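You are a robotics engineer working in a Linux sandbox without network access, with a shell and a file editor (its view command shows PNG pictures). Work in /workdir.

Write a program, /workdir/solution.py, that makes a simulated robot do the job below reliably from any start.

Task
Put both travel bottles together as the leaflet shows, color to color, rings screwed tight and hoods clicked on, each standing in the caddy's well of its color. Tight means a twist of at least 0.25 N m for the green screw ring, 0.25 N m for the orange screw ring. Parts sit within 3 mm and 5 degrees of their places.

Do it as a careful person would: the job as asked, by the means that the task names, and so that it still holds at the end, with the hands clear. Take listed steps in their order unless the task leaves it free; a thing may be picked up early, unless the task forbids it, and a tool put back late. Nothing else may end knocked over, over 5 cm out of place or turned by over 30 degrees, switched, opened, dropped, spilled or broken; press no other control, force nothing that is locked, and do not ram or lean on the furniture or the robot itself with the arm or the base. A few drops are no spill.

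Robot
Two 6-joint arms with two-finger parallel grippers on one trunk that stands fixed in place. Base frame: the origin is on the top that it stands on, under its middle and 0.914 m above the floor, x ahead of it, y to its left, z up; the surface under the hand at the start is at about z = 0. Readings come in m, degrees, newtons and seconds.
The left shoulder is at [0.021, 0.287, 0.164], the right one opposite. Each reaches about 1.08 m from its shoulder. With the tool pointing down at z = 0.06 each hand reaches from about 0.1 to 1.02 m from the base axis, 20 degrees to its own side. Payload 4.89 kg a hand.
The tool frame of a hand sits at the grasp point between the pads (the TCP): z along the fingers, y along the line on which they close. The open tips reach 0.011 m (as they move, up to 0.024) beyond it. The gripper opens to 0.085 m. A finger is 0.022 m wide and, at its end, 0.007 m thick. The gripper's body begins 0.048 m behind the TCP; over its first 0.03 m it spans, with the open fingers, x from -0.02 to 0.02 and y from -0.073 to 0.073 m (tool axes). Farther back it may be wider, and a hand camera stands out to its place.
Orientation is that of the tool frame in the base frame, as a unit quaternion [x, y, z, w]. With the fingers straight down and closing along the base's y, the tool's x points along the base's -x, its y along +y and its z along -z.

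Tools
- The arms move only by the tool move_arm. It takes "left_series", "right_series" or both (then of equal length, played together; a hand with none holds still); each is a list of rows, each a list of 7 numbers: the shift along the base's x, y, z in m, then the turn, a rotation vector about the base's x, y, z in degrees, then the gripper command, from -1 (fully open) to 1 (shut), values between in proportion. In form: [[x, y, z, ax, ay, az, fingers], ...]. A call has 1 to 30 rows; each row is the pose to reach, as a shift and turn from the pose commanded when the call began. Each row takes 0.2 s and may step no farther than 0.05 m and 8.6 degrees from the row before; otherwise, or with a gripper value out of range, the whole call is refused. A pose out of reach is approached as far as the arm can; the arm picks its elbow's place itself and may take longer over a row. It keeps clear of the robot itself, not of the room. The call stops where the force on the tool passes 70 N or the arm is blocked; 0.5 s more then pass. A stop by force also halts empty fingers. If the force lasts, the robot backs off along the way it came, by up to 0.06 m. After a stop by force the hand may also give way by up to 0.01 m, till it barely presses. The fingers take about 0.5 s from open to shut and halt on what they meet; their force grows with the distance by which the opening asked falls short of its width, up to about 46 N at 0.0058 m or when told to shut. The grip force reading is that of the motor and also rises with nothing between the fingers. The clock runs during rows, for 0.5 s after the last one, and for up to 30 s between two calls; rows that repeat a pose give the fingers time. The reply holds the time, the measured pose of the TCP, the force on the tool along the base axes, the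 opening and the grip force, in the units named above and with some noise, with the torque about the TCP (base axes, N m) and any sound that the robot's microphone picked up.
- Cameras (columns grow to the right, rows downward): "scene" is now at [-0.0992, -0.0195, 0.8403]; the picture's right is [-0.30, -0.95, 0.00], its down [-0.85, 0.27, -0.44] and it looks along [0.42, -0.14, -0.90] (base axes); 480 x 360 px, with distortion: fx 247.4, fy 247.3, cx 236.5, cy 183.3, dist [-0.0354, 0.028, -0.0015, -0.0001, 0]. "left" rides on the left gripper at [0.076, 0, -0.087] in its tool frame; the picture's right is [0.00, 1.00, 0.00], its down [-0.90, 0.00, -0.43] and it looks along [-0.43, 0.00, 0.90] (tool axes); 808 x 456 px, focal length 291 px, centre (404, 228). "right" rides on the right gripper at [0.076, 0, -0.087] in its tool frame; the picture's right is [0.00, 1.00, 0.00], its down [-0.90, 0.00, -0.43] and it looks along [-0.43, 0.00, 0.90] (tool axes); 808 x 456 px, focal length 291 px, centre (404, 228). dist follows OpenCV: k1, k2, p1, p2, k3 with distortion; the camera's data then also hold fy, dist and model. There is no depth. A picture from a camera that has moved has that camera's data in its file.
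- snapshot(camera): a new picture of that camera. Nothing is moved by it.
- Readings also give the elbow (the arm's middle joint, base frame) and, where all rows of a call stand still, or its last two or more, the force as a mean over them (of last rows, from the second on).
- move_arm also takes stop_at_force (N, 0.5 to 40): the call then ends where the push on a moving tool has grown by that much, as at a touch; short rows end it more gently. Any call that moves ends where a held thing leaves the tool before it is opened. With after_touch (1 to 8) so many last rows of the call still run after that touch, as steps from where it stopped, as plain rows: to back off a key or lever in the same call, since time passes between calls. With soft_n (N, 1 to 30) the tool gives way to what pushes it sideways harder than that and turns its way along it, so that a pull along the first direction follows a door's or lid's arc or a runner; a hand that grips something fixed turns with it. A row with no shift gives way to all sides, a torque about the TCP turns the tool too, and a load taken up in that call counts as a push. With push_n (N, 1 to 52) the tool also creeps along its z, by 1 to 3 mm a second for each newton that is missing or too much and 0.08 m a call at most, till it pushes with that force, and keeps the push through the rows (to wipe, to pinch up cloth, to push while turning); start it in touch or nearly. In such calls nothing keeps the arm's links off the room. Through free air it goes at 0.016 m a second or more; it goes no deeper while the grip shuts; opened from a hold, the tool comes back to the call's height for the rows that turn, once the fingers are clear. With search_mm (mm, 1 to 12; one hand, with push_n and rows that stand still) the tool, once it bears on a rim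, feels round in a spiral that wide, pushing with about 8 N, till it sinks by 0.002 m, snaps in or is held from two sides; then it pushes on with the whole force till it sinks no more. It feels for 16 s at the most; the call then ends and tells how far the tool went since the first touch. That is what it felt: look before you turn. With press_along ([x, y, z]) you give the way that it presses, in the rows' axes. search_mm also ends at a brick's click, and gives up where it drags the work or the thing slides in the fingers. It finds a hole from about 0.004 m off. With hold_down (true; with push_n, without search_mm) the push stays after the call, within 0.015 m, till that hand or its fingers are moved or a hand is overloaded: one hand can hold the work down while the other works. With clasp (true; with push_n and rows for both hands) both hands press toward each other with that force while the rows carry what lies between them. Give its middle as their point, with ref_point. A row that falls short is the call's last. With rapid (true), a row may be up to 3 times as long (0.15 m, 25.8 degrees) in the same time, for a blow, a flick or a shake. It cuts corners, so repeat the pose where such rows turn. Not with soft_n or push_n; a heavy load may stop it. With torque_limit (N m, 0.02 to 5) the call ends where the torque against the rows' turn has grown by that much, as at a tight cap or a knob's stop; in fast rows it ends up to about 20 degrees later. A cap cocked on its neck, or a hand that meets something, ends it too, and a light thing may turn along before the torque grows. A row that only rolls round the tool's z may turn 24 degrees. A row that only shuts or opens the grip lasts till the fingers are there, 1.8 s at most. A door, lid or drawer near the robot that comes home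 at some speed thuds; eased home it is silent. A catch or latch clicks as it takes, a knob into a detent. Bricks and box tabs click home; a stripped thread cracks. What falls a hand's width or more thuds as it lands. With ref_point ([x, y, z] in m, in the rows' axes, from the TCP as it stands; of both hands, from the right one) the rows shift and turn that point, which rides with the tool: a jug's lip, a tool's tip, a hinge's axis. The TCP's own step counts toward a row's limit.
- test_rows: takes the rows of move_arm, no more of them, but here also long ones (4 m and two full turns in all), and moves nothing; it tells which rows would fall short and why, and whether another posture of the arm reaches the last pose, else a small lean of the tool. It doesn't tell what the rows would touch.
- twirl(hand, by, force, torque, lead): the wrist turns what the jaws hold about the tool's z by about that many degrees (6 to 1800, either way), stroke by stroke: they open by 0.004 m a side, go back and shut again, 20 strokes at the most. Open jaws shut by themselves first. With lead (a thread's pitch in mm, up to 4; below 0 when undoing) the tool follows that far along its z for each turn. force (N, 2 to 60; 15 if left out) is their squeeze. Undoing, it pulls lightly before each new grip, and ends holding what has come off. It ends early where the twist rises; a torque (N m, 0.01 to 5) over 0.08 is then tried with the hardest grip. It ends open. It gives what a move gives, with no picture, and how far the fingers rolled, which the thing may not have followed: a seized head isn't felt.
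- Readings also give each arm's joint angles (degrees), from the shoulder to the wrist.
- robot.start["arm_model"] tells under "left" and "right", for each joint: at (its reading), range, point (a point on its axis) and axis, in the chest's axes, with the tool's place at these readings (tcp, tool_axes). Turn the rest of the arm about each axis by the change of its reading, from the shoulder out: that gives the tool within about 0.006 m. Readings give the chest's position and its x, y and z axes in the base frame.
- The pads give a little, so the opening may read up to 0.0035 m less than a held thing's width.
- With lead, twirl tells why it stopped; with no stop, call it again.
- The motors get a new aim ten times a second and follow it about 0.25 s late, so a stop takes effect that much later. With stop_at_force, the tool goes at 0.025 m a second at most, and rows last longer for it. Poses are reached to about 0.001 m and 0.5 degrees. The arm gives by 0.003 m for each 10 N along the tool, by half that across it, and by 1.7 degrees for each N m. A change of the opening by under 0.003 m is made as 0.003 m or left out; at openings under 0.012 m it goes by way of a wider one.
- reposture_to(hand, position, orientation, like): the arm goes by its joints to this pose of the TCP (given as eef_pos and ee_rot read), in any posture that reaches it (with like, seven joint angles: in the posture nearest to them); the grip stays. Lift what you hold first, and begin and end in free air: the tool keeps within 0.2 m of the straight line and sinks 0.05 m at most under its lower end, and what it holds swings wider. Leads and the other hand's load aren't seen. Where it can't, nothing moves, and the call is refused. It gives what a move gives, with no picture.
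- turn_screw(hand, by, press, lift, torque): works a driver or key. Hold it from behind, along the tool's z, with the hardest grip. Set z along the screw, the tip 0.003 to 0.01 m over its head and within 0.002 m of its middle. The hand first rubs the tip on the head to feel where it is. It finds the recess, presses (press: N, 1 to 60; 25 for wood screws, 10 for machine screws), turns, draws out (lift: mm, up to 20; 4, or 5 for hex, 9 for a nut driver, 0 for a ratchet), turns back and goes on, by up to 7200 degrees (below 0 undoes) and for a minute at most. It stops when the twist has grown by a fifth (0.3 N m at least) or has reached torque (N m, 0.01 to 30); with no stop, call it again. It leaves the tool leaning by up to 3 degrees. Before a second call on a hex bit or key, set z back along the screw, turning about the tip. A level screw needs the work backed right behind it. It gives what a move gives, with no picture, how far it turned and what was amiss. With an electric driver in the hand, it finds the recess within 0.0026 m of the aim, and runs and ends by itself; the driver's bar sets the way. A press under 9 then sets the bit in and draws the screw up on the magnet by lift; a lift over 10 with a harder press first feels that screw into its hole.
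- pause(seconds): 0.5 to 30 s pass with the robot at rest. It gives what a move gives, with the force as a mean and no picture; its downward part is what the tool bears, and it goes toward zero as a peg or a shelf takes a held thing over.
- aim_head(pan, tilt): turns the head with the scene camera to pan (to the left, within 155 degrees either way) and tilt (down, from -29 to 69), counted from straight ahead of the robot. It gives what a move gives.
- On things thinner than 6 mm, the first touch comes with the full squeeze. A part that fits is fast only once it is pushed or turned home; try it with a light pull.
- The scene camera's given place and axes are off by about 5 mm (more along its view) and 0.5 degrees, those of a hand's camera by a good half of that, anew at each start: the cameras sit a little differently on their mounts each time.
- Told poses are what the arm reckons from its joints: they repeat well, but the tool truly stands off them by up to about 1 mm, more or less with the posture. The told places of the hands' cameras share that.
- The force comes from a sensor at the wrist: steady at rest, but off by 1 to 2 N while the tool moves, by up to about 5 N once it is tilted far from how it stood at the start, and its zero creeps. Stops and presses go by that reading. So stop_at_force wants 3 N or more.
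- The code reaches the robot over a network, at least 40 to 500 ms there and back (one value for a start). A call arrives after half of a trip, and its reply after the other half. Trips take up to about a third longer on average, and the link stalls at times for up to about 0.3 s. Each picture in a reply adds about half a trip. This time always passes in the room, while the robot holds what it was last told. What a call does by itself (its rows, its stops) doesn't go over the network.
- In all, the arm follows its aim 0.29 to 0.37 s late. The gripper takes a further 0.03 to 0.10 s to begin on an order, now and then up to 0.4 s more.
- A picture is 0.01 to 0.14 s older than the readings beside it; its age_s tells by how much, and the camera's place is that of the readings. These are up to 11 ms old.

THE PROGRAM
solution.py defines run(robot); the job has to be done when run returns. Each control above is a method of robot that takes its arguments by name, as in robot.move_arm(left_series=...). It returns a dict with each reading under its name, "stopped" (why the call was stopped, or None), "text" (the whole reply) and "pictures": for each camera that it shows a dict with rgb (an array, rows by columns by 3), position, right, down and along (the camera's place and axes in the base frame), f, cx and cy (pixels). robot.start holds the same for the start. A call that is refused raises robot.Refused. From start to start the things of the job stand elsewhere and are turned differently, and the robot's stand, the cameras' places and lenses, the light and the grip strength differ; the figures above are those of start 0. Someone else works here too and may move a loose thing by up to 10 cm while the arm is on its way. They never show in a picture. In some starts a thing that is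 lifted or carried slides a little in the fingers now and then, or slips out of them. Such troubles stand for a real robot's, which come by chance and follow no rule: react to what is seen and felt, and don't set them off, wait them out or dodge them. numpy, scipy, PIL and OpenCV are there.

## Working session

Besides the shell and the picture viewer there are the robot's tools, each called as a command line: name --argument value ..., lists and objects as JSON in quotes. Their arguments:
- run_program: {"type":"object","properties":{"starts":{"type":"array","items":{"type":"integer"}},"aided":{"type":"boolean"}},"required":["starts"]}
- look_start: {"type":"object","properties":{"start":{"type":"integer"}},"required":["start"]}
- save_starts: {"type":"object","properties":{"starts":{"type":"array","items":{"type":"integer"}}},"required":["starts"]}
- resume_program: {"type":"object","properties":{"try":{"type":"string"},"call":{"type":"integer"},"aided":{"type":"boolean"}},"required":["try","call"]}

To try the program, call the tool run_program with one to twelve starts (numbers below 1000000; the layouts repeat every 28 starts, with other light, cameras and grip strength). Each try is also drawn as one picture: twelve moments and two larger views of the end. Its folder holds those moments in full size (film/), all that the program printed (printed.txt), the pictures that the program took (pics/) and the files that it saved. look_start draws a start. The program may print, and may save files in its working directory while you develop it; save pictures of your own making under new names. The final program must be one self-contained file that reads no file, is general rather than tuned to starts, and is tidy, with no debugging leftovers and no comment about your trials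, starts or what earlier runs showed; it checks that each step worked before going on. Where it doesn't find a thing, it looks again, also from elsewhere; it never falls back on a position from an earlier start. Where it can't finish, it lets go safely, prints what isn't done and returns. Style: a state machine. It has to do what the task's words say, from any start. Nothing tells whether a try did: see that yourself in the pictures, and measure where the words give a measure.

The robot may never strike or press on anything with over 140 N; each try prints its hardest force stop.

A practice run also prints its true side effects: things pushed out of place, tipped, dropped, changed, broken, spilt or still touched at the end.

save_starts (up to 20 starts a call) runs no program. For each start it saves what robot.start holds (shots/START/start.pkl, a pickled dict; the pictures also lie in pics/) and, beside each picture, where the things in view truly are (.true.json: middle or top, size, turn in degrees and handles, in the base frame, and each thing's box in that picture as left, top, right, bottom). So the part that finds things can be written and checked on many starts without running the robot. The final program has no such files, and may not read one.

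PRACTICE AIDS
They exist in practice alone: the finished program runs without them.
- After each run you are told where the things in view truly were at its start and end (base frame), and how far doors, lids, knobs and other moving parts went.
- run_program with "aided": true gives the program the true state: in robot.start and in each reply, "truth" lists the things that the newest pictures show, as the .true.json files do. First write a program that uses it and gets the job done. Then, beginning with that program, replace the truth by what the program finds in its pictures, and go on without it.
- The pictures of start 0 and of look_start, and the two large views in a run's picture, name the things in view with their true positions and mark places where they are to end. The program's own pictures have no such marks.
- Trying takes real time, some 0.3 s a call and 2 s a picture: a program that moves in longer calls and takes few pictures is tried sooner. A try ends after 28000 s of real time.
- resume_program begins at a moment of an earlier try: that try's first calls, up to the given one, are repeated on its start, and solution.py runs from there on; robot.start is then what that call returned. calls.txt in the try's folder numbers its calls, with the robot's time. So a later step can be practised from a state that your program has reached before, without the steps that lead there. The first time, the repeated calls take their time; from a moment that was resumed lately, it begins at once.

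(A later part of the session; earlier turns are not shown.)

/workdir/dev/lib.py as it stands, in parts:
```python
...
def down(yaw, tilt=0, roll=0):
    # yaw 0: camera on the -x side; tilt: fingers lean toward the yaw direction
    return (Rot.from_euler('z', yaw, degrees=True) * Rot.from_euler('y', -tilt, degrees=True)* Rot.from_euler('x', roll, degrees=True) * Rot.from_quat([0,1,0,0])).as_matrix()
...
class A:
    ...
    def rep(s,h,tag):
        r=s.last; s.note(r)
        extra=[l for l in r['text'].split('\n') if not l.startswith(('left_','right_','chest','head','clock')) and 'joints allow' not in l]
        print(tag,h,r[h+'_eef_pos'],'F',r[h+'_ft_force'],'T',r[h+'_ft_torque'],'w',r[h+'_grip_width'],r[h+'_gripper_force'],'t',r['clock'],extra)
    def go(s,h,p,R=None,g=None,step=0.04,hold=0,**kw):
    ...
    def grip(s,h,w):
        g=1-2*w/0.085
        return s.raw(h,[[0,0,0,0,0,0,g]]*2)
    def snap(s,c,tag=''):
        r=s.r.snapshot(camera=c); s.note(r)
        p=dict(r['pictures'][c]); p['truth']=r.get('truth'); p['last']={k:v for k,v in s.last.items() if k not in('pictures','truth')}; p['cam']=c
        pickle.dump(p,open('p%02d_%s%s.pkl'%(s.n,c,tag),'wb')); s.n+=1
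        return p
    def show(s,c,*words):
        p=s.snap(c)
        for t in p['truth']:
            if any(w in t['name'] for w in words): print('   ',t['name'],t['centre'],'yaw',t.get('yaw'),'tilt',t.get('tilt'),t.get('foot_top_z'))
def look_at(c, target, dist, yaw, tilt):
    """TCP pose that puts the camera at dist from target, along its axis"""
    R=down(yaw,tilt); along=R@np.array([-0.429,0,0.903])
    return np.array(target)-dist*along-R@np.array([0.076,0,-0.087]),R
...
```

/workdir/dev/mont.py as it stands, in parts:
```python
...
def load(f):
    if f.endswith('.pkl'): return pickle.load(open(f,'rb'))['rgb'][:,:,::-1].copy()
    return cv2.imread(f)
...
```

View /workdir/tmp/a.png

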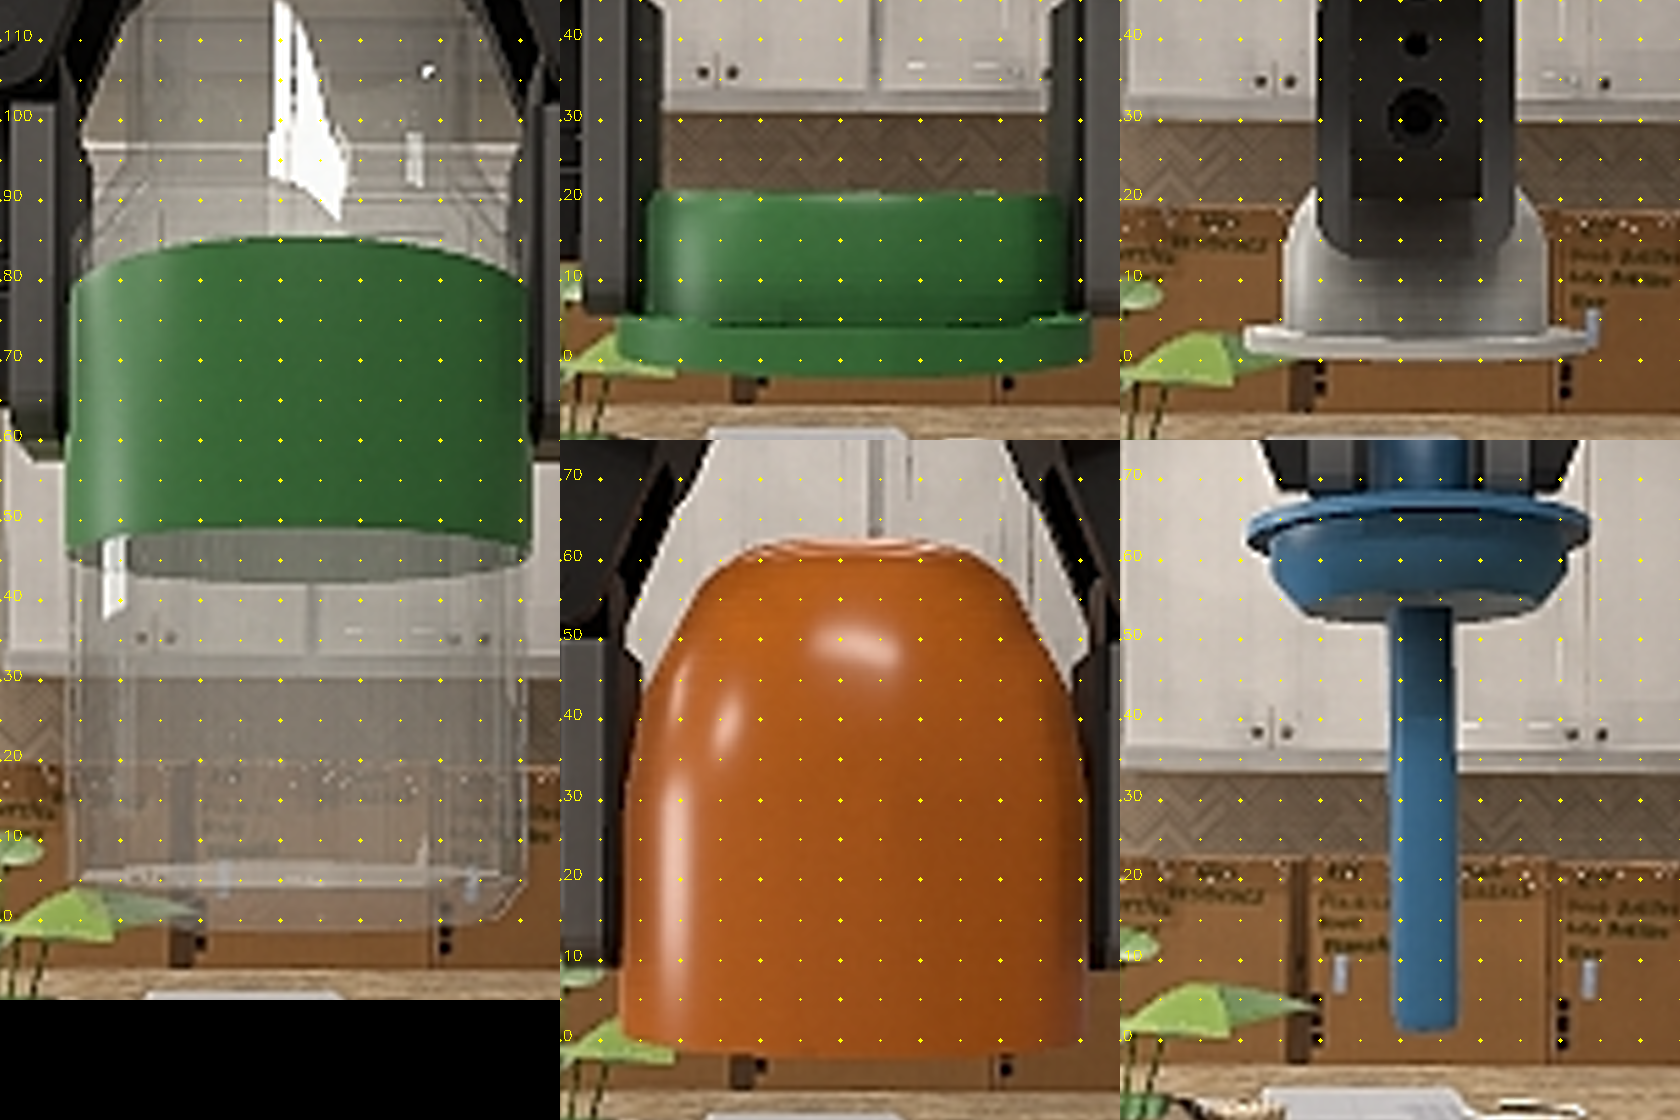

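View /workdir/tmp/b.png

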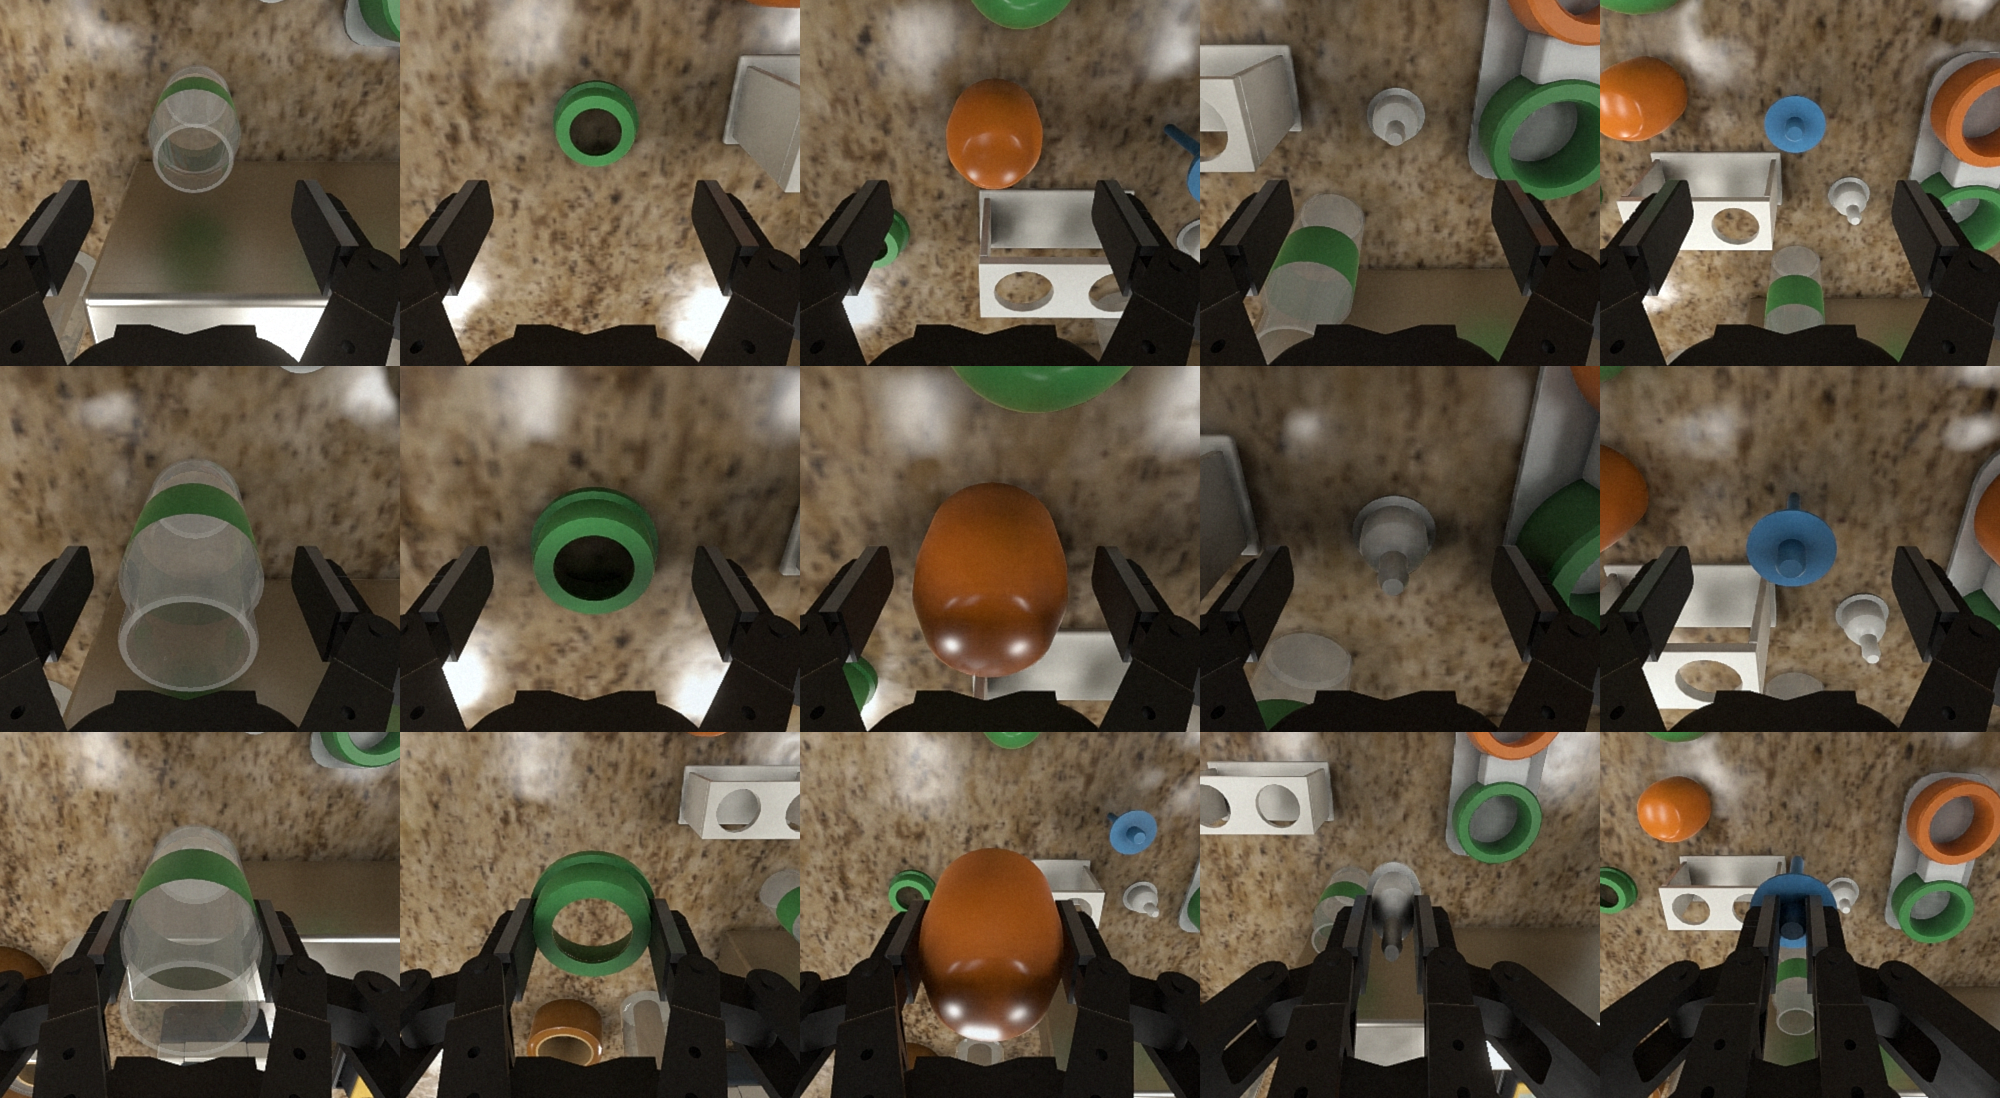

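```bash
cd /workdir; cat >> dev/lib.py <<'EOF'
def pick(a,h,xy,z,w,yaw=0,pre=0.085):
    a.go(h,[*xy,0.25],down(yaw),g=1-2*pre/0.085)
    a.go(h,[*xy,z],step=0.03); a.grip(h,w); a.go(h,[*xy,0.25],step=0.03)
def put(a,h,xy,z,tag,yaw=0,op=0.085,F=5,above=0.02):
    a.go(h,[*xy,0.25],down(yaw)); a.snap(h,tag)
    a.go(h,[*xy,z+above],step=0.03); a.snap(h,tag); a.snap('left' if h=='right' else 'right',tag)
    a.go(h,[*xy,z-0.006],stop_at_force=F); a.show(h,tag)
    a.grip(h,op); a.go(h,[*xy,0.22],step=0.03); a.show(h,tag); a.snap('left' if h=='right' else 'right',tag)
EOF
cat > solution.py <<'EOF'
import sys; sys.path.insert(0,'/workdir/dev')
from lib import *
def run(robot):
    a=A(robot)
    c=np.array([0.405,0.003]); u=np.array([np.cos(np.radians(178)),np.sin(np.radians(178))])
    G=c-0.05*u; O=c+0.05*u
    h='right'
    a.go(h,[*G,0.25],down(0)); a.go(h,[*G,0.12],down(0)); a.snap(h,'well'); a.go(h,[*G,0.12],down(90)); a.snap(h,'well'); a.go(h,[*G,0.25],down(0));
    pick(a,h,(0.541,-0.152),0.075,0.05); 
    a.go('left',[0.36,0.25,0.42],down(-45,30))
    p,R=look_at('left',[*G,0.12],0.26,-70,30)
    print(p)
    put(a,h,G,0.079,'travel',above=0.045)
    pick(a,h,(0.272,0.101),0.075,0.05); put(a,h,O,0.079,'travel',above=0.045)
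    pick(a,h,(0.349,-0.150),0.0865,0.008,pre=0.04); put(a,h,G,0.0865+0.109-0.0605,'vent',op=0.04)
    pick(a,h,(0.243,-0.075),0.0865,0.008,pre=0.04); put(a,h,O,0.0865+0.109-0.0605,'vent',op=0.04)
    pick(a,h,(0.449,-0.098),0.028,0.025,pre=0.06,yaw=90); put(a,h,G,0.028+0.111,'teat',op=0.05)
    pick(a,h,(0.165,0.208),0.028,0.025,pre=0.06,yaw=60); put(a,h,O,0.028+0.111,'teat',op=0.05)
EOF
```

```text
(no output)
```

resume_program --try "006_start24" --call 21 --aided true

```text
start 24: the program ran to its end; ended at 179 s after 97 calls; force stops 0; side effects: none; picture: runs/008_start24/film.png
truly, at the start (base frame, m): bottle caddy middle [0.405, 0.003, 0.019], turned 178.0 degrees; green travel bottle middle [0.541, -0.152, 0.053], turned -78.0 degrees; bottle vent middle [0.243, -0.075, 0.036], turned 159.0 degrees; bottle teat middle [0.449, -0.098, 0.02], turned 114.0 degrees; orange travel bottle middle [0.272, 0.101, 0.053], turned -177.0 degrees; bottle vent middle [0.349, -0.15, 0.036], turned 146.0 degrees; bottle teat middle [0.165, 0.208, 0.02], turned 60.0 degrees; green screw ring middle [0.445, -0.373, 0.01], turned -68.0 degrees; green bottle hood middle [0.253, -0.259, 0.028], turned 173.0 degrees; orange screw ring middle [0.136, 0.121, 0.01], turned 41.0 degrees; orange bottle hood middle [0.344, -0.272, 0.028], turned 80.0 degrees; stretch wrap roll middle [0.75, -0.3, 0.075], turned 90.0 degrees; packing tape roll middle [0.78, -0.42, 0.024], turned 90.0 degrees; scanner cradle cord middle [0.738, 0.123, 0.011]; label printer plug middle [0.68, -0.11, 0.068], turned 90.0 degrees; bottle leaflet middle [0.461, 0.363, 0.133], turned -80.0 degrees
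truly, at the end (base frame, m): bottle caddy middle [0.405, 0.003, 0.019], turned 178.0 degrees; green travel bottle middle [0.455, 0.001, 0.059], turned -77.0 degrees; bottle vent middle [0.354, 0.005, 0.089], turned 158.0 degrees; bottle teat middle [0.456, 0.001, 0.133], turned 20.0 degrees; orange travel bottle middle [0.355, 0.005, 0.059], turned -176.0 degrees; bottle vent middle [0.455, 0.001, 0.089], turned 147.0 degrees; bottle teat middle [0.165, 0.208, 0.02], turned 60.0 degrees; green screw ring middle [0.445, -0.373, 0.01], turned -68.0 degrees; green bottle hood middle [0.253, -0.259, 0.028], turned 173.0 degrees; orange screw ring middle [0.136, 0.121, 0.01], turned 41.0 degrees; orange bottle hood middle [0.344, -0.272, 0.028], turned 80.0 degrees; drying stand middle [0.43, -0.225, 0.034], turned -90.0 degrees; bottle leaflet middle [0.461, 0.363, 0.133], turned -80.0 degrees
truly, parts that move: label roll cover turns from 0 (shut) to 100 (open) degrees: -0 at the start, -0 to -0 on the way, -0 at the end; wrap top drawer slides from 0 (shut) to 430 (open) mm: 0 at the start, 0 to 0 on the way, 0 at the end
0.455  0.0013 0.159 ] right [0.4553, 0.0003, 0.1589] F [-0.1, -0.1, 0.1] T [0.02, -0.01, 0.02] w 0.0261 8.7 t 151.1 []
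go [0.455  0.0013 0.133 ] right [0.4548, 0.0011, 0.1507] F [0.3, -0.1, -0.3] T [0.02, 0.03, 0.0] w 0.0303 27.0 t 153.8 ["stopped in row 1 (right hand): the force on the tool changed by as much as was asked; the commanded pose now lies on the row's line, as far along as the tool got"]
    bottle teat [0.453, 0.001, 0.144] yaw 22.0 tilt 5 [0.121, 0.166]
    bottle teat [0.165, 0.208, 0.02] yaw 60.0 tilt 0 [0.0, 0.04]
raw right [0.4549, 0.0011, 0.1508] F [0.0, 0.2, -0.4] T [-0.02, -0.01, 0.0] w 0.0501 0.2 t 156.1 []
go [0.455  0.0013 0.22  ] right [0.4548, 0.001, 0.2196] F [0.3, 0.2, -0.7] T [-0.03, 0.04, -0.01] w 0.0501 0.0 t 157.7 []
    bottle teat [0.456, 0.001, 0.133] yaw 20.0 tilt 0 [0.113, 0.153]
    bottle teat [0.165, 0.208, 0.02] yaw 60.0 tilt 0 [0.0, 0.04]
go [0.165 0.208 0.25 ] right [0.1643, 0.208, 0.2496] F [0.0, 0.0, 0.1] T [0.02, -0.01, 0.0] w 0.06 0.0 t 161.7 []
go [0.165 0.208 0.028] right [0.1647, 0.2081, 0.236] F [0.2, 0.1, -0.1] T [0.0, 0.03, 0.02] w 0.06 0.1 t 162.8 ['right hand out of reach, approached as far as the arm can: row 1 (row 1: the arm would meet the other arm; short by 0.014 m and 0.0 degrees)']
raw right [0.1647, 0.208, 0.2361] F [0.4, 0.4, 0.0] T [-0.05, 0.06, 0.02] w 0.0252 0.1 t 164.4 []
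go [0.165 0.208 0.25 ] right [0.1659, 0.208, 0.2506] F [-0.1, 0.4, -0.7] T [-0.05, -0.02, 0.01] w 0.0252 0.0 t 165.5 []
go [0.355  0.0047 0.25  ] right [0.3544, 0.0043, 0.2493] F [0.0, 0.6, -0.3] T [-0.09, 0.01, 0.01] w 0.0252 0.0 t 168.1 []
go [0.355  0.0047 0.159 ] right [0.3549, 0.0053, 0.1588] F [0.1, 0.4, 0.3] T [-0.04, 0.0, 0.01] w 0.0252 0.2 t 170.4 []
go [0.355  0.0047 0.133 ] right [0.3551, 0.0049, 0.1362] F [-0.1, 0.1, 1.4] T [-0.06, -0.01, 0.0] w 0.0252 0.6 t 173.8 ["stopped in row 1 (right hand): the force on the tool changed by as much as was asked; the commanded pose now lies on the row's line, as far along as the tool got"]
    bottle teat [0.456, 0.001, 0.133] yaw 20.0 tilt 0 [0.113, 0.153]
    bottle teat [0.165, 0.208, 0.02] yaw 60.0 tilt 0 [0.0, 0.04]
raw right [0.3551, 0.0049, 0.1362] F [0.1, 0.4, -0.3] T [-0.05, 0.0, -0.01] w 0.0501 0.1 t 176.2 []
go [0.355  0.0047 0.22  ] right [0.3551, 0.0048, 0.2199] F [0.2, 0.2, -0.6] T [-0.02, 0.02, -0.01] w 0.0501 0.1 t 177.8 []
    bottle teat [0.456, 0.001, 0.133] yaw 20.0 tilt 0 [0.113, 0.153]
    bottle teat [0.165, 0.208, 0.02] yaw 60.0 tilt 0 [0.0, 0.04]
```

```bash
cd /workdir; grep -E "^raw|stopped|^    " runs/008_start24/printed.txt | cut -c1-140 | head -36; python3 - <<'EOF'
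import pickle,glob,cv2,numpy as np
fs=sorted(glob.glob('runs/008_start24/p*_right*.pkl'))
print(len(fs))
ims=[pickle.load(open(f,'rb'))['rgb'][:,:,::-1][90:456,204:604] for f in fs]
idx=[[0,2,3,4,5],[10,11,12,13,17],[18,19,20,21,25]]
m=np.vstack([np.hstack([ims[k] for k in j]) for j in idx])
cv2.imwrite('tmp/b.png',m)
EOF
```

```text
raw right [0.5408, -0.1521, 0.0755] F [-0.3, 0.6, 2.8] T [-0.04, 0.06, 0.01] w 0.0537 19.6 t 53.1 []
go [0.455  0.0013 0.073 ] right [0.4553, 0.0005, 0.0815] F [-0.3, -0.1, 0.6] T [0.01, 0.0, 0.0] w 0.0537 18.9 t 66.7 ["stopped in row 2 (rig
    green travel bottle [0.455, 0.001, 0.059] yaw -77.0 tilt 0 [0.006, 0.111]
    orange travel bottle [0.272, 0.101, 0.053] yaw -177.0 tilt 0 [0.0, 0.105]
raw right [0.4553, 0.0005, 0.0815] F [-0.2, 0.1, 0.2] T [0.01, -0.04, 0.01] w 0.0849 0.0 t 68.8 []
    green travel bottle [0.455, 0.001, 0.059] yaw -77.0 tilt 0 [0.006, 0.111]
    orange travel bottle [0.272, 0.101, 0.053] yaw -177.0 tilt 0 [0.0, 0.105]
raw right [0.2722, 0.1004, 0.0751] F [0.1, 0.3, 0.2] T [-0.04, -0.01, -0.01] w 0.0549 28.8 t 78.6 []
go [0.355  0.0047 0.073 ] right [0.3549, 0.0048, 0.0809] F [0.2, -0.2, 0.4] T [0.05, 0.0, 0.0] w 0.0549 29.0 t 89.2 ["stopped in row 2 (righ
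    green travel bottle [0.455, 0.001, 0.059] yaw -77.0 tilt 0 [0.006, 0.111]
    orange travel bottle [0.355, 0.005, 0.059] yaw -176.0 tilt 0 [0.006, 0.111]
raw right [0.3549, 0.0048, 0.0809] F [-0.1, 0.1, 0.3] T [-0.01, -0.02, 0.0] w 0.0849 0.1 t 91.4 []
    green travel bottle [0.455, 0.001, 0.059] yaw -77.0 tilt 0 [0.006, 0.111]
    orange travel bottle [0.355, 0.005, 0.059] yaw -176.0 tilt 0 [0.006, 0.111]
raw right [0.3492, -0.1498, 0.0869] F [0.0, 0.3, 1.7] T [0.0, 0.0, 0.03] w 0.0129 28.7 t 100.1 []
go [0.455  0.0013 0.129 ] right [0.4559, 0.0017, 0.1401] F [0.0, 0.0, 0.8] T [0.02, -0.02, 0.0] w 0.0129 28.3 t 109.6 ["stopped in row 1 (ri
    bottle vent [0.243, -0.075, 0.036] yaw 159.0 tilt 0 [0.0, 0.073]
    bottle vent [0.456, 0.001, 0.089] yaw 147.0 tilt 0 [0.053, 0.126]
raw right [0.4558, 0.0017, 0.1401] F [0.0, 0.0, 0.0] T [0.01, -0.01, 0.01] w 0.0405 0.0 t 111.8 []
    bottle vent [0.243, -0.075, 0.036] yaw 159.0 tilt 0 [0.0, 0.073]
    bottle vent [0.456, 0.001, 0.089] yaw 147.0 tilt 0 [0.053, 0.126]
raw right [0.2435, -0.0751, 0.0874] F [-0.2, 0.1, 0.2] T [-0.01, -0.04, 0.01] w 0.0129 29.2 t 120.9 []
go [0.355  0.0047 0.129 ] right [0.3551, 0.0048, 0.1407] F [-0.4, 0.1, 1.0] T [0.03, -0.09, 0.0] w 0.0129 29.7 t 130.3 ["stopped in row 1 (r
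    bottle vent [0.354, 0.005, 0.089] yaw 158.0 tilt 0 [0.053, 0.126]
    bottle vent [0.456, 0.001, 0.089] yaw 147.0 tilt 0 [0.053, 0.126]
raw right [0.3552, 0.0048, 0.1407] F [0.0, -0.2, 0.1] T [0.04, 0.0, 0.01] w 0.0405 0.1 t 132.6 []
    bottle vent [0.354, 0.005, 0.089] yaw 158.0 tilt 0 [0.053, 0.126]
    bottle vent [0.456, 0.001, 0.089] yaw 147.0 tilt 0 [0.053, 0.126]
raw right [0.4484, -0.0975, 0.0285] F [-0.3, 0.0, 0.7] T [-0.02, -0.01, 0.01] w 0.0261 8.0 t 142.8 []
go [0.455  0.0013 0.133 ] right [0.4548, 0.0011, 0.1507] F [0.3, -0.1, -0.3] T [0.02, 0.03, 0.0] w 0.0303 27.0 t 153.8 ["stopped in row 1 (r
    bottle teat [0.453, 0.001, 0.144] yaw 22.0 tilt 5 [0.121, 0.166]
    bottle teat [0.165, 0.208, 0.02] yaw 60.0 tilt 0 [0.0, 0.04]
raw right [0.4549, 0.0011, 0.1508] F [0.0, 0.2, -0.4] T [-0.02, -0.01, 0.0] w 0.0501 0.2 t 156.1 []
    bottle teat [0.456, 0.001, 0.133] yaw 20.0 tilt 0 [0.113, 0.153]
    bottle teat [0.165, 0.208, 0.02] yaw 60.0 tilt 0 [0.0, 0.04]
raw right [0.1647, 0.208, 0.2361] F [0.4, 0.4, 0.0] T [-0.05, 0.06, 0.02] w 0.0252 0.1 t 164.4 []
26
```

View /workdir/tmp/b.png

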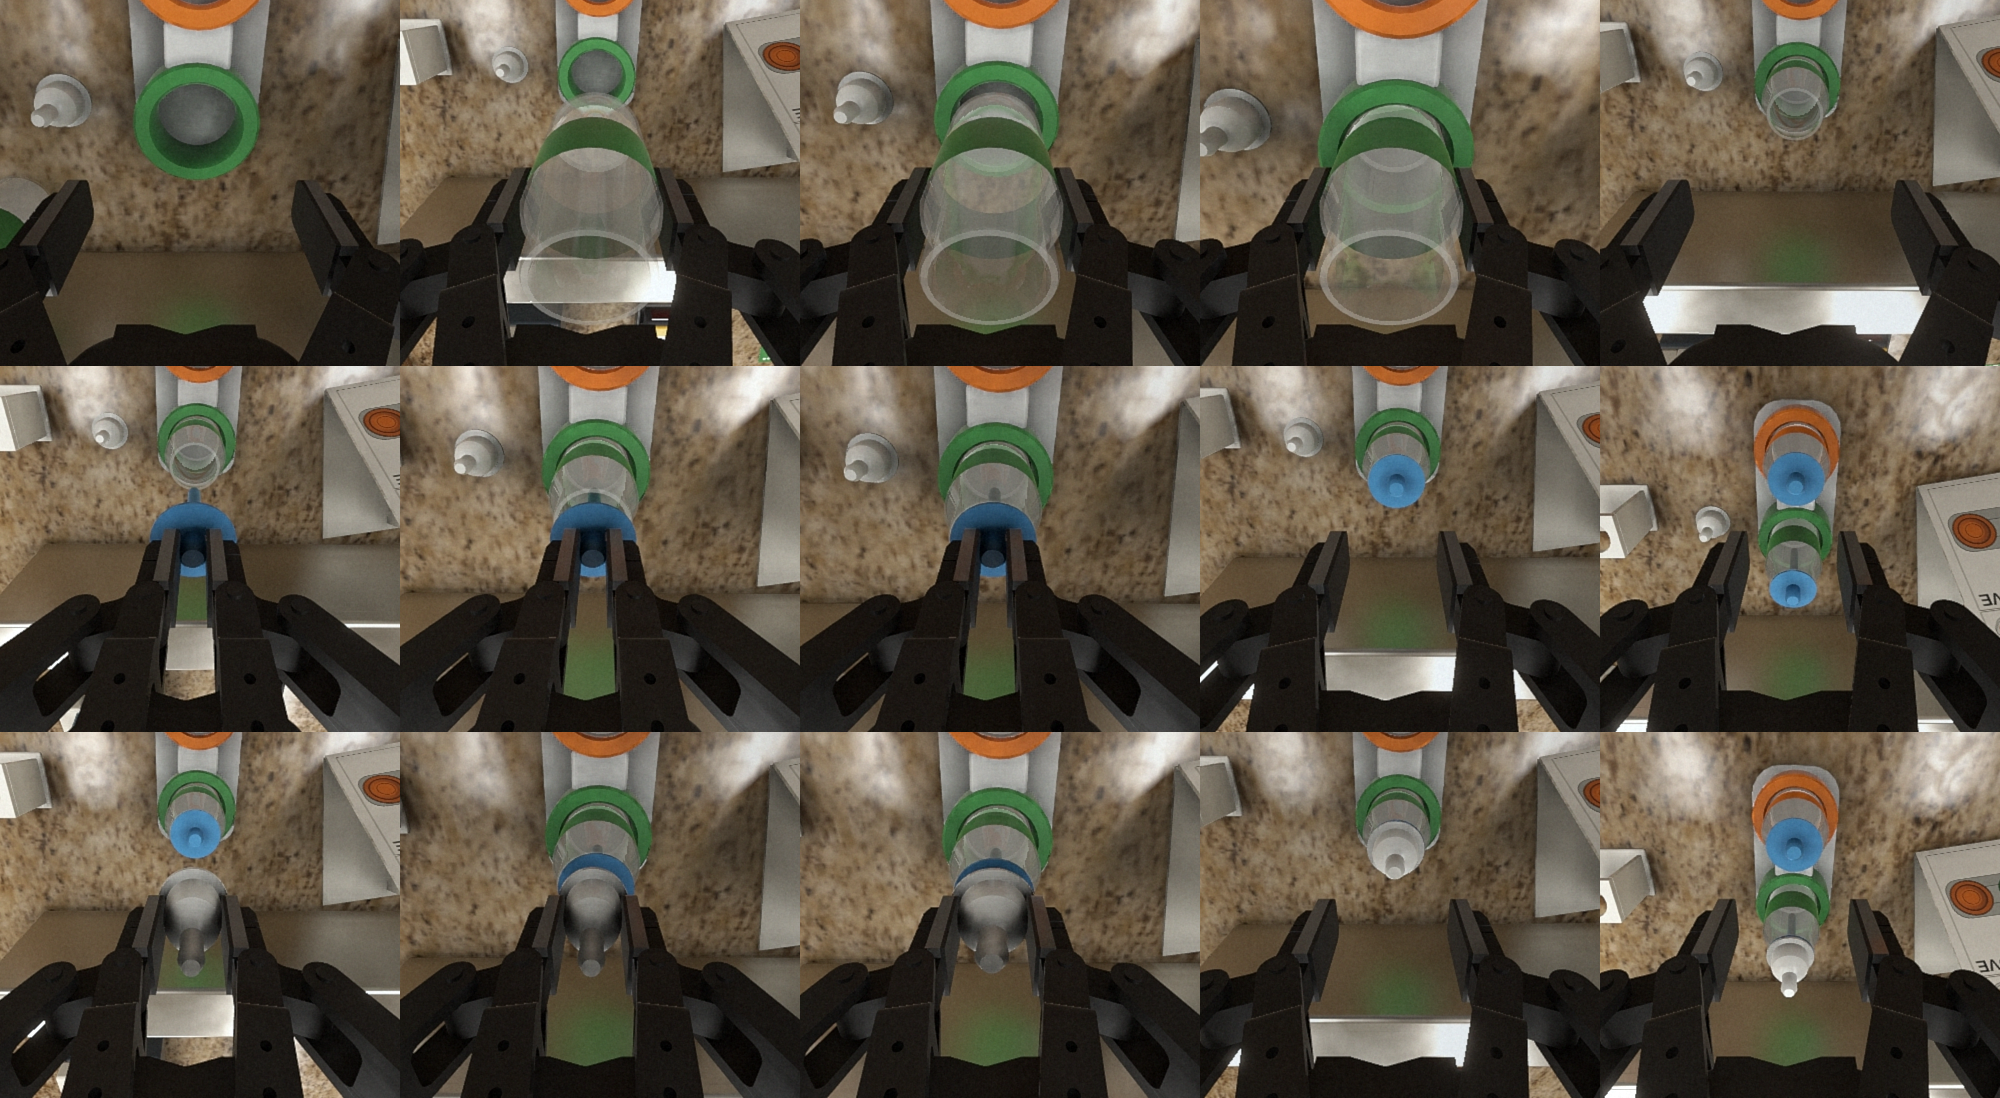

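```bash
cd /workdir; tail -22 runs/008_start24/calls.txt | tr '\n' ';'; cat > solution.py <<'EOF'
import sys; sys.path.insert(0,'/workdir/dev')
from lib import *
def run(robot):
    a=A(robot)
    c=np.array([0.405,0.003]); u=np.array([np.cos(np.radians(178)),np.sin(np.radians(178))])
    G=c-0.05*u; O=c+0.05*u
    h='right'
    a.go('left',[0.4,0.65,0.42],down(30,0))
    pick(a,h,(0.165,0.208),0.028,0.029,pre=0.06,yaw=60); put(a,h,O,0.028+0.113,'teat',op=0.05)
    pick(a,h,(0.445,-0.373),0.027,0.046); put(a,h,G,0.027+0.09,'ring',above=0.06,op=0.06,F=4)
    a.go(h,[*G,0.132],step=0.03)
    r=robot.twirl(hand=h,by=360,lead=3,torque=0.3); a.last=r; a.rep(h,'twirl'); a.show(h,'ring','travel','caddy','teat')
    r=robot.twirl(hand=h,by=720,lead=3,torque=0.3); a.last=r; a.rep(h,'twirl'); a.show(h,'ring','travel','caddy','teat')
EOF
```

```text
97 152.0 s snapshot;98 153.8 s move_arm;99 154.3 s snapshot;100 156.1 s move_arm;101 157.7 s move_arm;102 158.1 s snapshot;103 158.6 s snapshot;104 161.7 s move_arm;105 162.8 s move_arm;106 164.4 s move_arm;107 165.5 s move_arm;108 168.1 s move_arm;109 168.5 s snapshot;110 170.4 s move_arm;111 170.8 s snapshot;112 171.4 s snapshot;113 173.8 s move_arm;114 174.3 s snapshot;115 176.2 s move_arm;116 177.8 s move_arm;117 178.1 s snapshot;118 178.7 s snapshot;
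```

resume_program --try "008_start24" --call 97 --aided true

```text
start 24: the program ran to its end; ended at 286 s after 36 calls; force stops 0; side effects: none; picture: runs/009_start24/film.png
truly, at the start (base frame, m): bottle caddy middle [0.405, 0.003, 0.019], turned 178.0 degrees; green travel bottle middle [0.541, -0.152, 0.053], turned -78.0 degrees; bottle vent middle [0.243, -0.075, 0.036], turned 159.0 degrees; bottle teat middle [0.449, -0.098, 0.02], turned 114.0 degrees; orange travel bottle middle [0.272, 0.101, 0.053], turned -177.0 degrees; bottle vent middle [0.349, -0.15, 0.036], turned 146.0 degrees; bottle teat middle [0.165, 0.208, 0.02], turned 60.0 degrees; green screw ring middle [0.445, -0.373, 0.01], turned -68.0 degrees; green bottle hood middle [0.253, -0.259, 0.028], turned 173.0 degrees; orange screw ring middle [0.136, 0.121, 0.01], turned 41.0 degrees; orange bottle hood middle [0.344, -0.272, 0.028], turned 80.0 degrees; stretch wrap roll middle [0.75, -0.3, 0.075], turned 90.0 degrees; packing tape roll middle [0.78, -0.42, 0.024], turned 90.0 degrees; scanner cradle cord middle [0.738, 0.123, 0.011]; label printer plug middle [0.68, -0.11, 0.068], turned 90.0 degrees; bottle leaflet middle [0.461, 0.363, 0.133], turned -80.0 degrees
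truly, at the end (base frame, m): bottle caddy middle [0.405, 0.003, 0.019], turned 178.0 degrees; green travel bottle middle [0.455, 0.001, 0.059], turned 133.0 degrees; bottle vent middle [0.354, 0.005, 0.089], turned 158.0 degrees; bottle teat middle [0.45, -0.097, 0.02], turned 95.0 degrees; orange travel bottle middle [0.355, 0.005, 0.059], turned -177.0 degrees; bottle vent middle [0.455, 0.001, 0.089], turned -6.0 degrees; bottle teat middle [0.165, 0.208, 0.02], turned 60.0 degrees; green screw ring middle [0.455, 0.001, 0.111], turned -73.0 degrees; green bottle hood middle [0.253, -0.259, 0.028], turned 173.0 degrees; orange screw ring middle [0.136, 0.121, 0.01], turned 41.0 degrees; orange bottle hood middle [0.344, -0.272, 0.028], turned 80.0 degrees; drying stand middle [0.43, -0.225, 0.034], turned -90.0 degrees; scanner cradle cord middle [0.738, 0.123, 0.011]; label printer cord middle [0.752, -0.118, 0.011]; bottle leaflet middle [0.461, 0.363, 0.133], turned -80.0 degrees; sealed water bottle middle [0.65, 0.59, 0.101], turned 90.0 degrees
truly, parts that move: wrap top drawer slides from 0 (shut) to 430 (open) mm: 0 at the start, 0 to 0 on the way, 0 at the end
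6] T [-0.08, 0.0, -0.02] w 0.0495 19.7 t 185.2 []
go [0.455  0.0013 0.25  ] right [0.4557, 0.0005, 0.2502] F [0.1, -0.2, -0.3] T [0.03, 0.0, 0.0] w 0.0495 20.0 t 189.1 []
go [0.455  0.0013 0.177 ] right [0.4551, 0.0023, 0.1762] F [0.2, 0.0, -0.3] T [0.01, 0.02, -0.01] w 0.0495 19.5 t 192.0 []
go [0.455  0.0013 0.111 ] right [0.4555, 0.001, 0.1306] F [-0.5, 0.4, -0.9] T [-0.06, -0.08, 0.0] w 0.0495 18.7 t 196.3 ["stopped in row 2 (right hand): the force on the tool changed by as much as was asked; the commanded pose now lies on the row's line, as far along as the tool got"]
    green screw ring [0.455, 0.001, 0.114] yaw -70.0 tilt 0 [0.104, 0.124]
    orange screw ring [0.136, 0.121, 0.01] yaw 41.0 tilt 0 [0.0, 0.019]
raw right [0.4547, 0.0012, 0.1309] F [0.0, 0.5, -0.1] T [-0.06, -0.01, 0.0] w 0.06 0.0 t 198.4 []
go [0.455  0.0013 0.22  ] right [0.4551, 0.0013, 0.2208] F [-0.2, 0.3, -0.3] T [-0.05, -0.03, -0.02] w 0.06 0.1 t 199.9 []
    green screw ring [0.455, 0.001, 0.114] yaw -70.0 tilt 0 [0.104, 0.123]
    orange screw ring [0.136, 0.121, 0.01] yaw 41.0 tilt 0 [0.0, 0.019]
go [0.455  0.0013 0.132 ] right [0.4553, 0.0013, 0.1314] F [0.0, -0.2, -0.2] T [0.04, -0.01, 0.0] w 0.06 0.1 t 202.5 []
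twirl right [0.4548, 0.0007, 0.1315] F [-0.1, 0.1, -0.1] T [0.0, -0.02, 0.0] w 0.0732 0.1 t 232.7 ['fingers rolled: 360.0', 'strokes: 4']
    bottle caddy [0.405, 0.003, 0.019] yaw 178.0 tilt 0 [0.0, 0.038]
    green travel bottle [0.456, 0.001, 0.059] yaw -35.0 tilt 0 [0.006, 0.111]
    bottle teat [0.45, -0.097, 0.02] yaw 95.0 tilt 0 [0.0, 0.04]
    orange travel bottle [0.355, 0.005, 0.059] yaw -177.0 tilt 0 [0.006, 0.111]
    bottle teat [0.165, 0.208, 0.02] yaw 60.0 tilt 0 [0.0, 0.04]
    green screw ring [0.456, 0.001, 0.113] yaw -71.0 tilt 0 [0.104, 0.123]
    orange screw ring [0.136, 0.121, 0.01] yaw 41.0 tilt 0 [0.0, 0.019]
twirl right [0.4552, 0.001, 0.1326] F [0.1, -0.3, -0.1] T [0.05, 0.01, -0.02] w 0.0732 0.1 t 285.4 ['fingers rolled: 720.0', 'strokes: 6']
    bottle caddy [0.405, 0.003, 0.019] yaw 178.0 tilt 0 [0.0, 0.038]
    green travel bottle [0.455, 0.001, 0.059] yaw 133.0 tilt 0 [0.006, 0.111]
    bottle teat [0.45, -0.097, 0.02] yaw 95.0 tilt 0 [0.0, 0.04]
    orange travel bottle [0.355, 0.005, 0.059] yaw -177.0 tilt 0 [0.006, 0.111]
    bottle teat [0.165, 0.208, 0.02] yaw 60.0 tilt 0 [0.0, 0.04]
    green screw ring [0.455, 0.001, 0.111] yaw -73.0 tilt 0 [0.102, 0.121]
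    orange screw ring [0.136, 0.121, 0.01] yaw 41.0 tilt 0 [0.0, 0.019]
```

```bash
cd /workdir; cat > solution.py <<'EOF'
import sys; sys.path.insert(0,'/workdir/dev')
from lib import *
def run(robot):
    a=A(robot)
    c=np.array([0.405,0.003]); u=np.array([np.cos(np.radians(178)),np.sin(np.radians(178))])
    G=c-0.05*u; O=c+0.05*u
    h='right'
    a.go('left',[0.4,0.65,0.42],down(30,0))
    pick(a,h,(0.165,0.208),0.028,0.029,pre=0.06,yaw=60); put(a,h,O,0.028+0.113,'teat',op=0.05)
    pick(a,h,(0.136,0.121),0.027,0.046,yaw=60); put(a,h,O,0.027+0.09,'ring',above=0.07,op=0.06,F=4)
    pick(a,h,(0.445,-0.373),0.027,0.046); put(a,h,G,0.027+0.09,'ring',above=0.07,op=0.06,F=4)
    a.go(h,[*G,0.22],down(90))
    a.go(h,[*G,0.132],step=0.03)
    a.show(h,'ring','travel','caddy','teat')
EOF
```

```text
(no output)
```

resume_program --try "008_start24" --call 118 --aided true

```text
start 24: the program ran to its end; ended at 257 s after 49 calls; force stops 0; side effects: none; picture: runs/010_start24/film.png
truly, at the start (base frame, m): bottle caddy middle [0.405, 0.003, 0.019], turned 178.0 degrees; green travel bottle middle [0.541, -0.152, 0.053], turned -78.0 degrees; bottle vent middle [0.243, -0.075, 0.036], turned 159.0 degrees; bottle teat middle [0.449, -0.098, 0.02], turned 114.0 degrees; orange travel bottle middle [0.272, 0.101, 0.053], turned -177.0 degrees; bottle vent middle [0.349, -0.15, 0.036], turned 146.0 degrees; bottle teat middle [0.165, 0.208, 0.02], turned 60.0 degrees; green screw ring middle [0.445, -0.373, 0.01], turned -68.0 degrees; green bottle hood middle [0.253, -0.259, 0.028], turned 173.0 degrees; orange screw ring middle [0.136, 0.121, 0.01], turned 41.0 degrees; orange bottle hood middle [0.344, -0.272, 0.028], turned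 80.0 degrees; stretch wrap roll middle [0.75, -0.3, 0.075], turned 90.0 degrees; packing tape roll middle [0.78, -0.42, 0.024], turned 90.0 degrees; scanner cradle cord middle [0.738, 0.123, 0.011]; label printer plug middle [0.68, -0.11, 0.068], turned 90.0 degrees; bottle leaflet middle [0.461, 0.363, 0.133], turned -80.0 degrees
truly, at the end (base frame, m): bottle caddy middle [0.405, 0.003, 0.019], turned 178.0 degrees; green travel bottle middle [0.455, 0.001, 0.059], turned -78.0 degrees; bottle vent middle [0.354, 0.004, 0.089], turned 159.0 degrees; bottle teat middle [0.45, -0.097, 0.02], turned 95.0 degrees; orange travel bottle middle [0.355, 0.004, 0.059], turned -176.0 degrees; bottle vent middle [0.455, 0.001, 0.089], turned 146.0 degrees; bottle teat middle [0.165, 0.208, 0.02], turned 60.0 degrees; green screw ring middle [0.455, 0.001, 0.114], turned -72.0 degrees; green bottle hood middle [0.253, -0.259, 0.028], turned 173.0 degrees; orange screw ring middle [0.355, 0.004, 0.114], turned -17.0 degrees; orange bottle hood middle [0.344, -0.272, 0.028], turned 80.0 degrees; drying stand middle [0.43, -0.225, 0.034], turned -90.0 degrees; scanner cradle cord middle [0.738, 0.123, 0.011]; label printer cord middle [0.752, -0.118, 0.011]; bottle leaflet middle [0.461, 0.363, 0.133], turned -80.0 degrees; sealed water bottle middle [0.65, 0.59, 0.101], turned 90.0 degrees
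truly, parts that move: label roll cover turns from 0 (shut) to 100 (open) degrees: -0 at the start, -0 to -0 on the way, -0 at the end
 0.0046, 0.2208] F [-0.2, -0.1, -0.6] T [0.03, -0.03, -0.01] w 0.0603 0.1 t 224.9 []
    green screw ring [0.445, -0.373, 0.01] yaw -68.0 tilt 0 [0.0, 0.019]
    orange screw ring [0.355, 0.004, 0.114] yaw -17.0 tilt 0 [0.104, 0.123]
go [ 0.445 -0.373  0.25 ] right [0.4448, -0.3735, 0.2495] F [0.2, 0.0, 0.1] T [0.0, 0.02, 0.0] w 0.0852 0.1 t 229.0 []
go [ 0.445 -0.373  0.027] right [0.445, -0.3729, 0.0267] F [0.1, 0.0, 0.1] T [0.02, 0.01, 0.01] w 0.0852 0.1 t 231.5 []
raw right [0.445, -0.373, 0.0269] F [0.1, -0.1, 0.1] T [0.04, 0.01, 0.0] w 0.0495 19.0 t 233.8 []
go [ 0.445 -0.373  0.25 ] right [0.4445, -0.3725, 0.2499] F [0.0, -0.1, -0.7] T [0.01, 0.0, -0.01] w 0.0495 18.8 t 236.3 []
go [0.455  0.0013 0.25  ] right [0.4557, 0.0014, 0.2499] F [-0.1, -0.3, -0.2] T [0.03, -0.04, -0.01] w 0.0492 18.1 t 239.4 []
go [0.455  0.0013 0.187 ] right [0.4543, 0.001, 0.1877] F [-0.1, -0.5, 0.2] T [0.08, -0.04, 0.0] w 0.0492 17.5 t 241.5 []
go [0.455  0.0013 0.111 ] right [0.4554, 0.0013, 0.1311] F [-0.1, 0.0, 0.1] T [0.0, -0.03, 0.01] w 0.0492 16.9 t 246.3 ["stopped in row 2 (right hand): the force on the tool changed by as much as was asked; the commanded pose now lies on the row's line, as far along as the tool got"]
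    green screw ring [0.455, 0.001, 0.114] yaw -72.0 tilt 0 [0.104, 0.123]
    orange screw ring [0.355, 0.004, 0.114] yaw -17.0 tilt 0 [0.104, 0.123]
raw right [0.4555, 0.0014, 0.1311] F [0.0, 0.0, -0.4] T [0.0, 0.0, 0.0] w 0.0603 0.1 t 248.5 []
go [0.455  0.0013 0.22  ] right [0.4553, 0.0011, 0.2202] F [-0.3, -0.5, -0.5] T [0.08, -0.05, 0.0] w 0.0603 0.0 t 250.1 []
    green screw ring [0.455, 0.001, 0.114] yaw -72.0 tilt 0 [0.104, 0.123]
    orange screw ring [0.355, 0.004, 0.114] yaw -17.0 tilt 0 [0.104, 0.123]
go [0.455  0.0013 0.22  ] right [0.4548, 0.001, 0.2195] F [-0.2, 0.2, -0.1] T [-0.02, -0.01, 0.0] w 0.0603 0.0 t 254.6 []
go [0.455  0.0013 0.132 ] right [0.4553, 0.0016, 0.1322] F [0.2, -0.2, 0.0] T [0.03, 0.04, 0.02] w 0.0603 0.1 t 256.1 []
    bottle caddy [0.405, 0.003, 0.019] yaw 178.0 tilt 0 [0.0, 0.038]
    green travel bottle [0.455, 0.001, 0.059] yaw -78.0 tilt 0 [0.006, 0.111]
    bottle teat [0.45, -0.097, 0.02] yaw 95.0 tilt 0 [0.0, 0.04]
    orange travel bottle [0.355, 0.004, 0.059] yaw -176.0 tilt 0 [0.006, 0.111]
    bottle teat [0.165, 0.208, 0.02] yaw 60.0 tilt 0 [0.0, 0.04]
    green screw ring [0.455, 0.001, 0.114] yaw -72.0 tilt 0 [0.104, 0.123]
    orange screw ring [0.355, 0.004, 0.114] yaw -17.0 tilt 0 [0.104, 0.123]
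```

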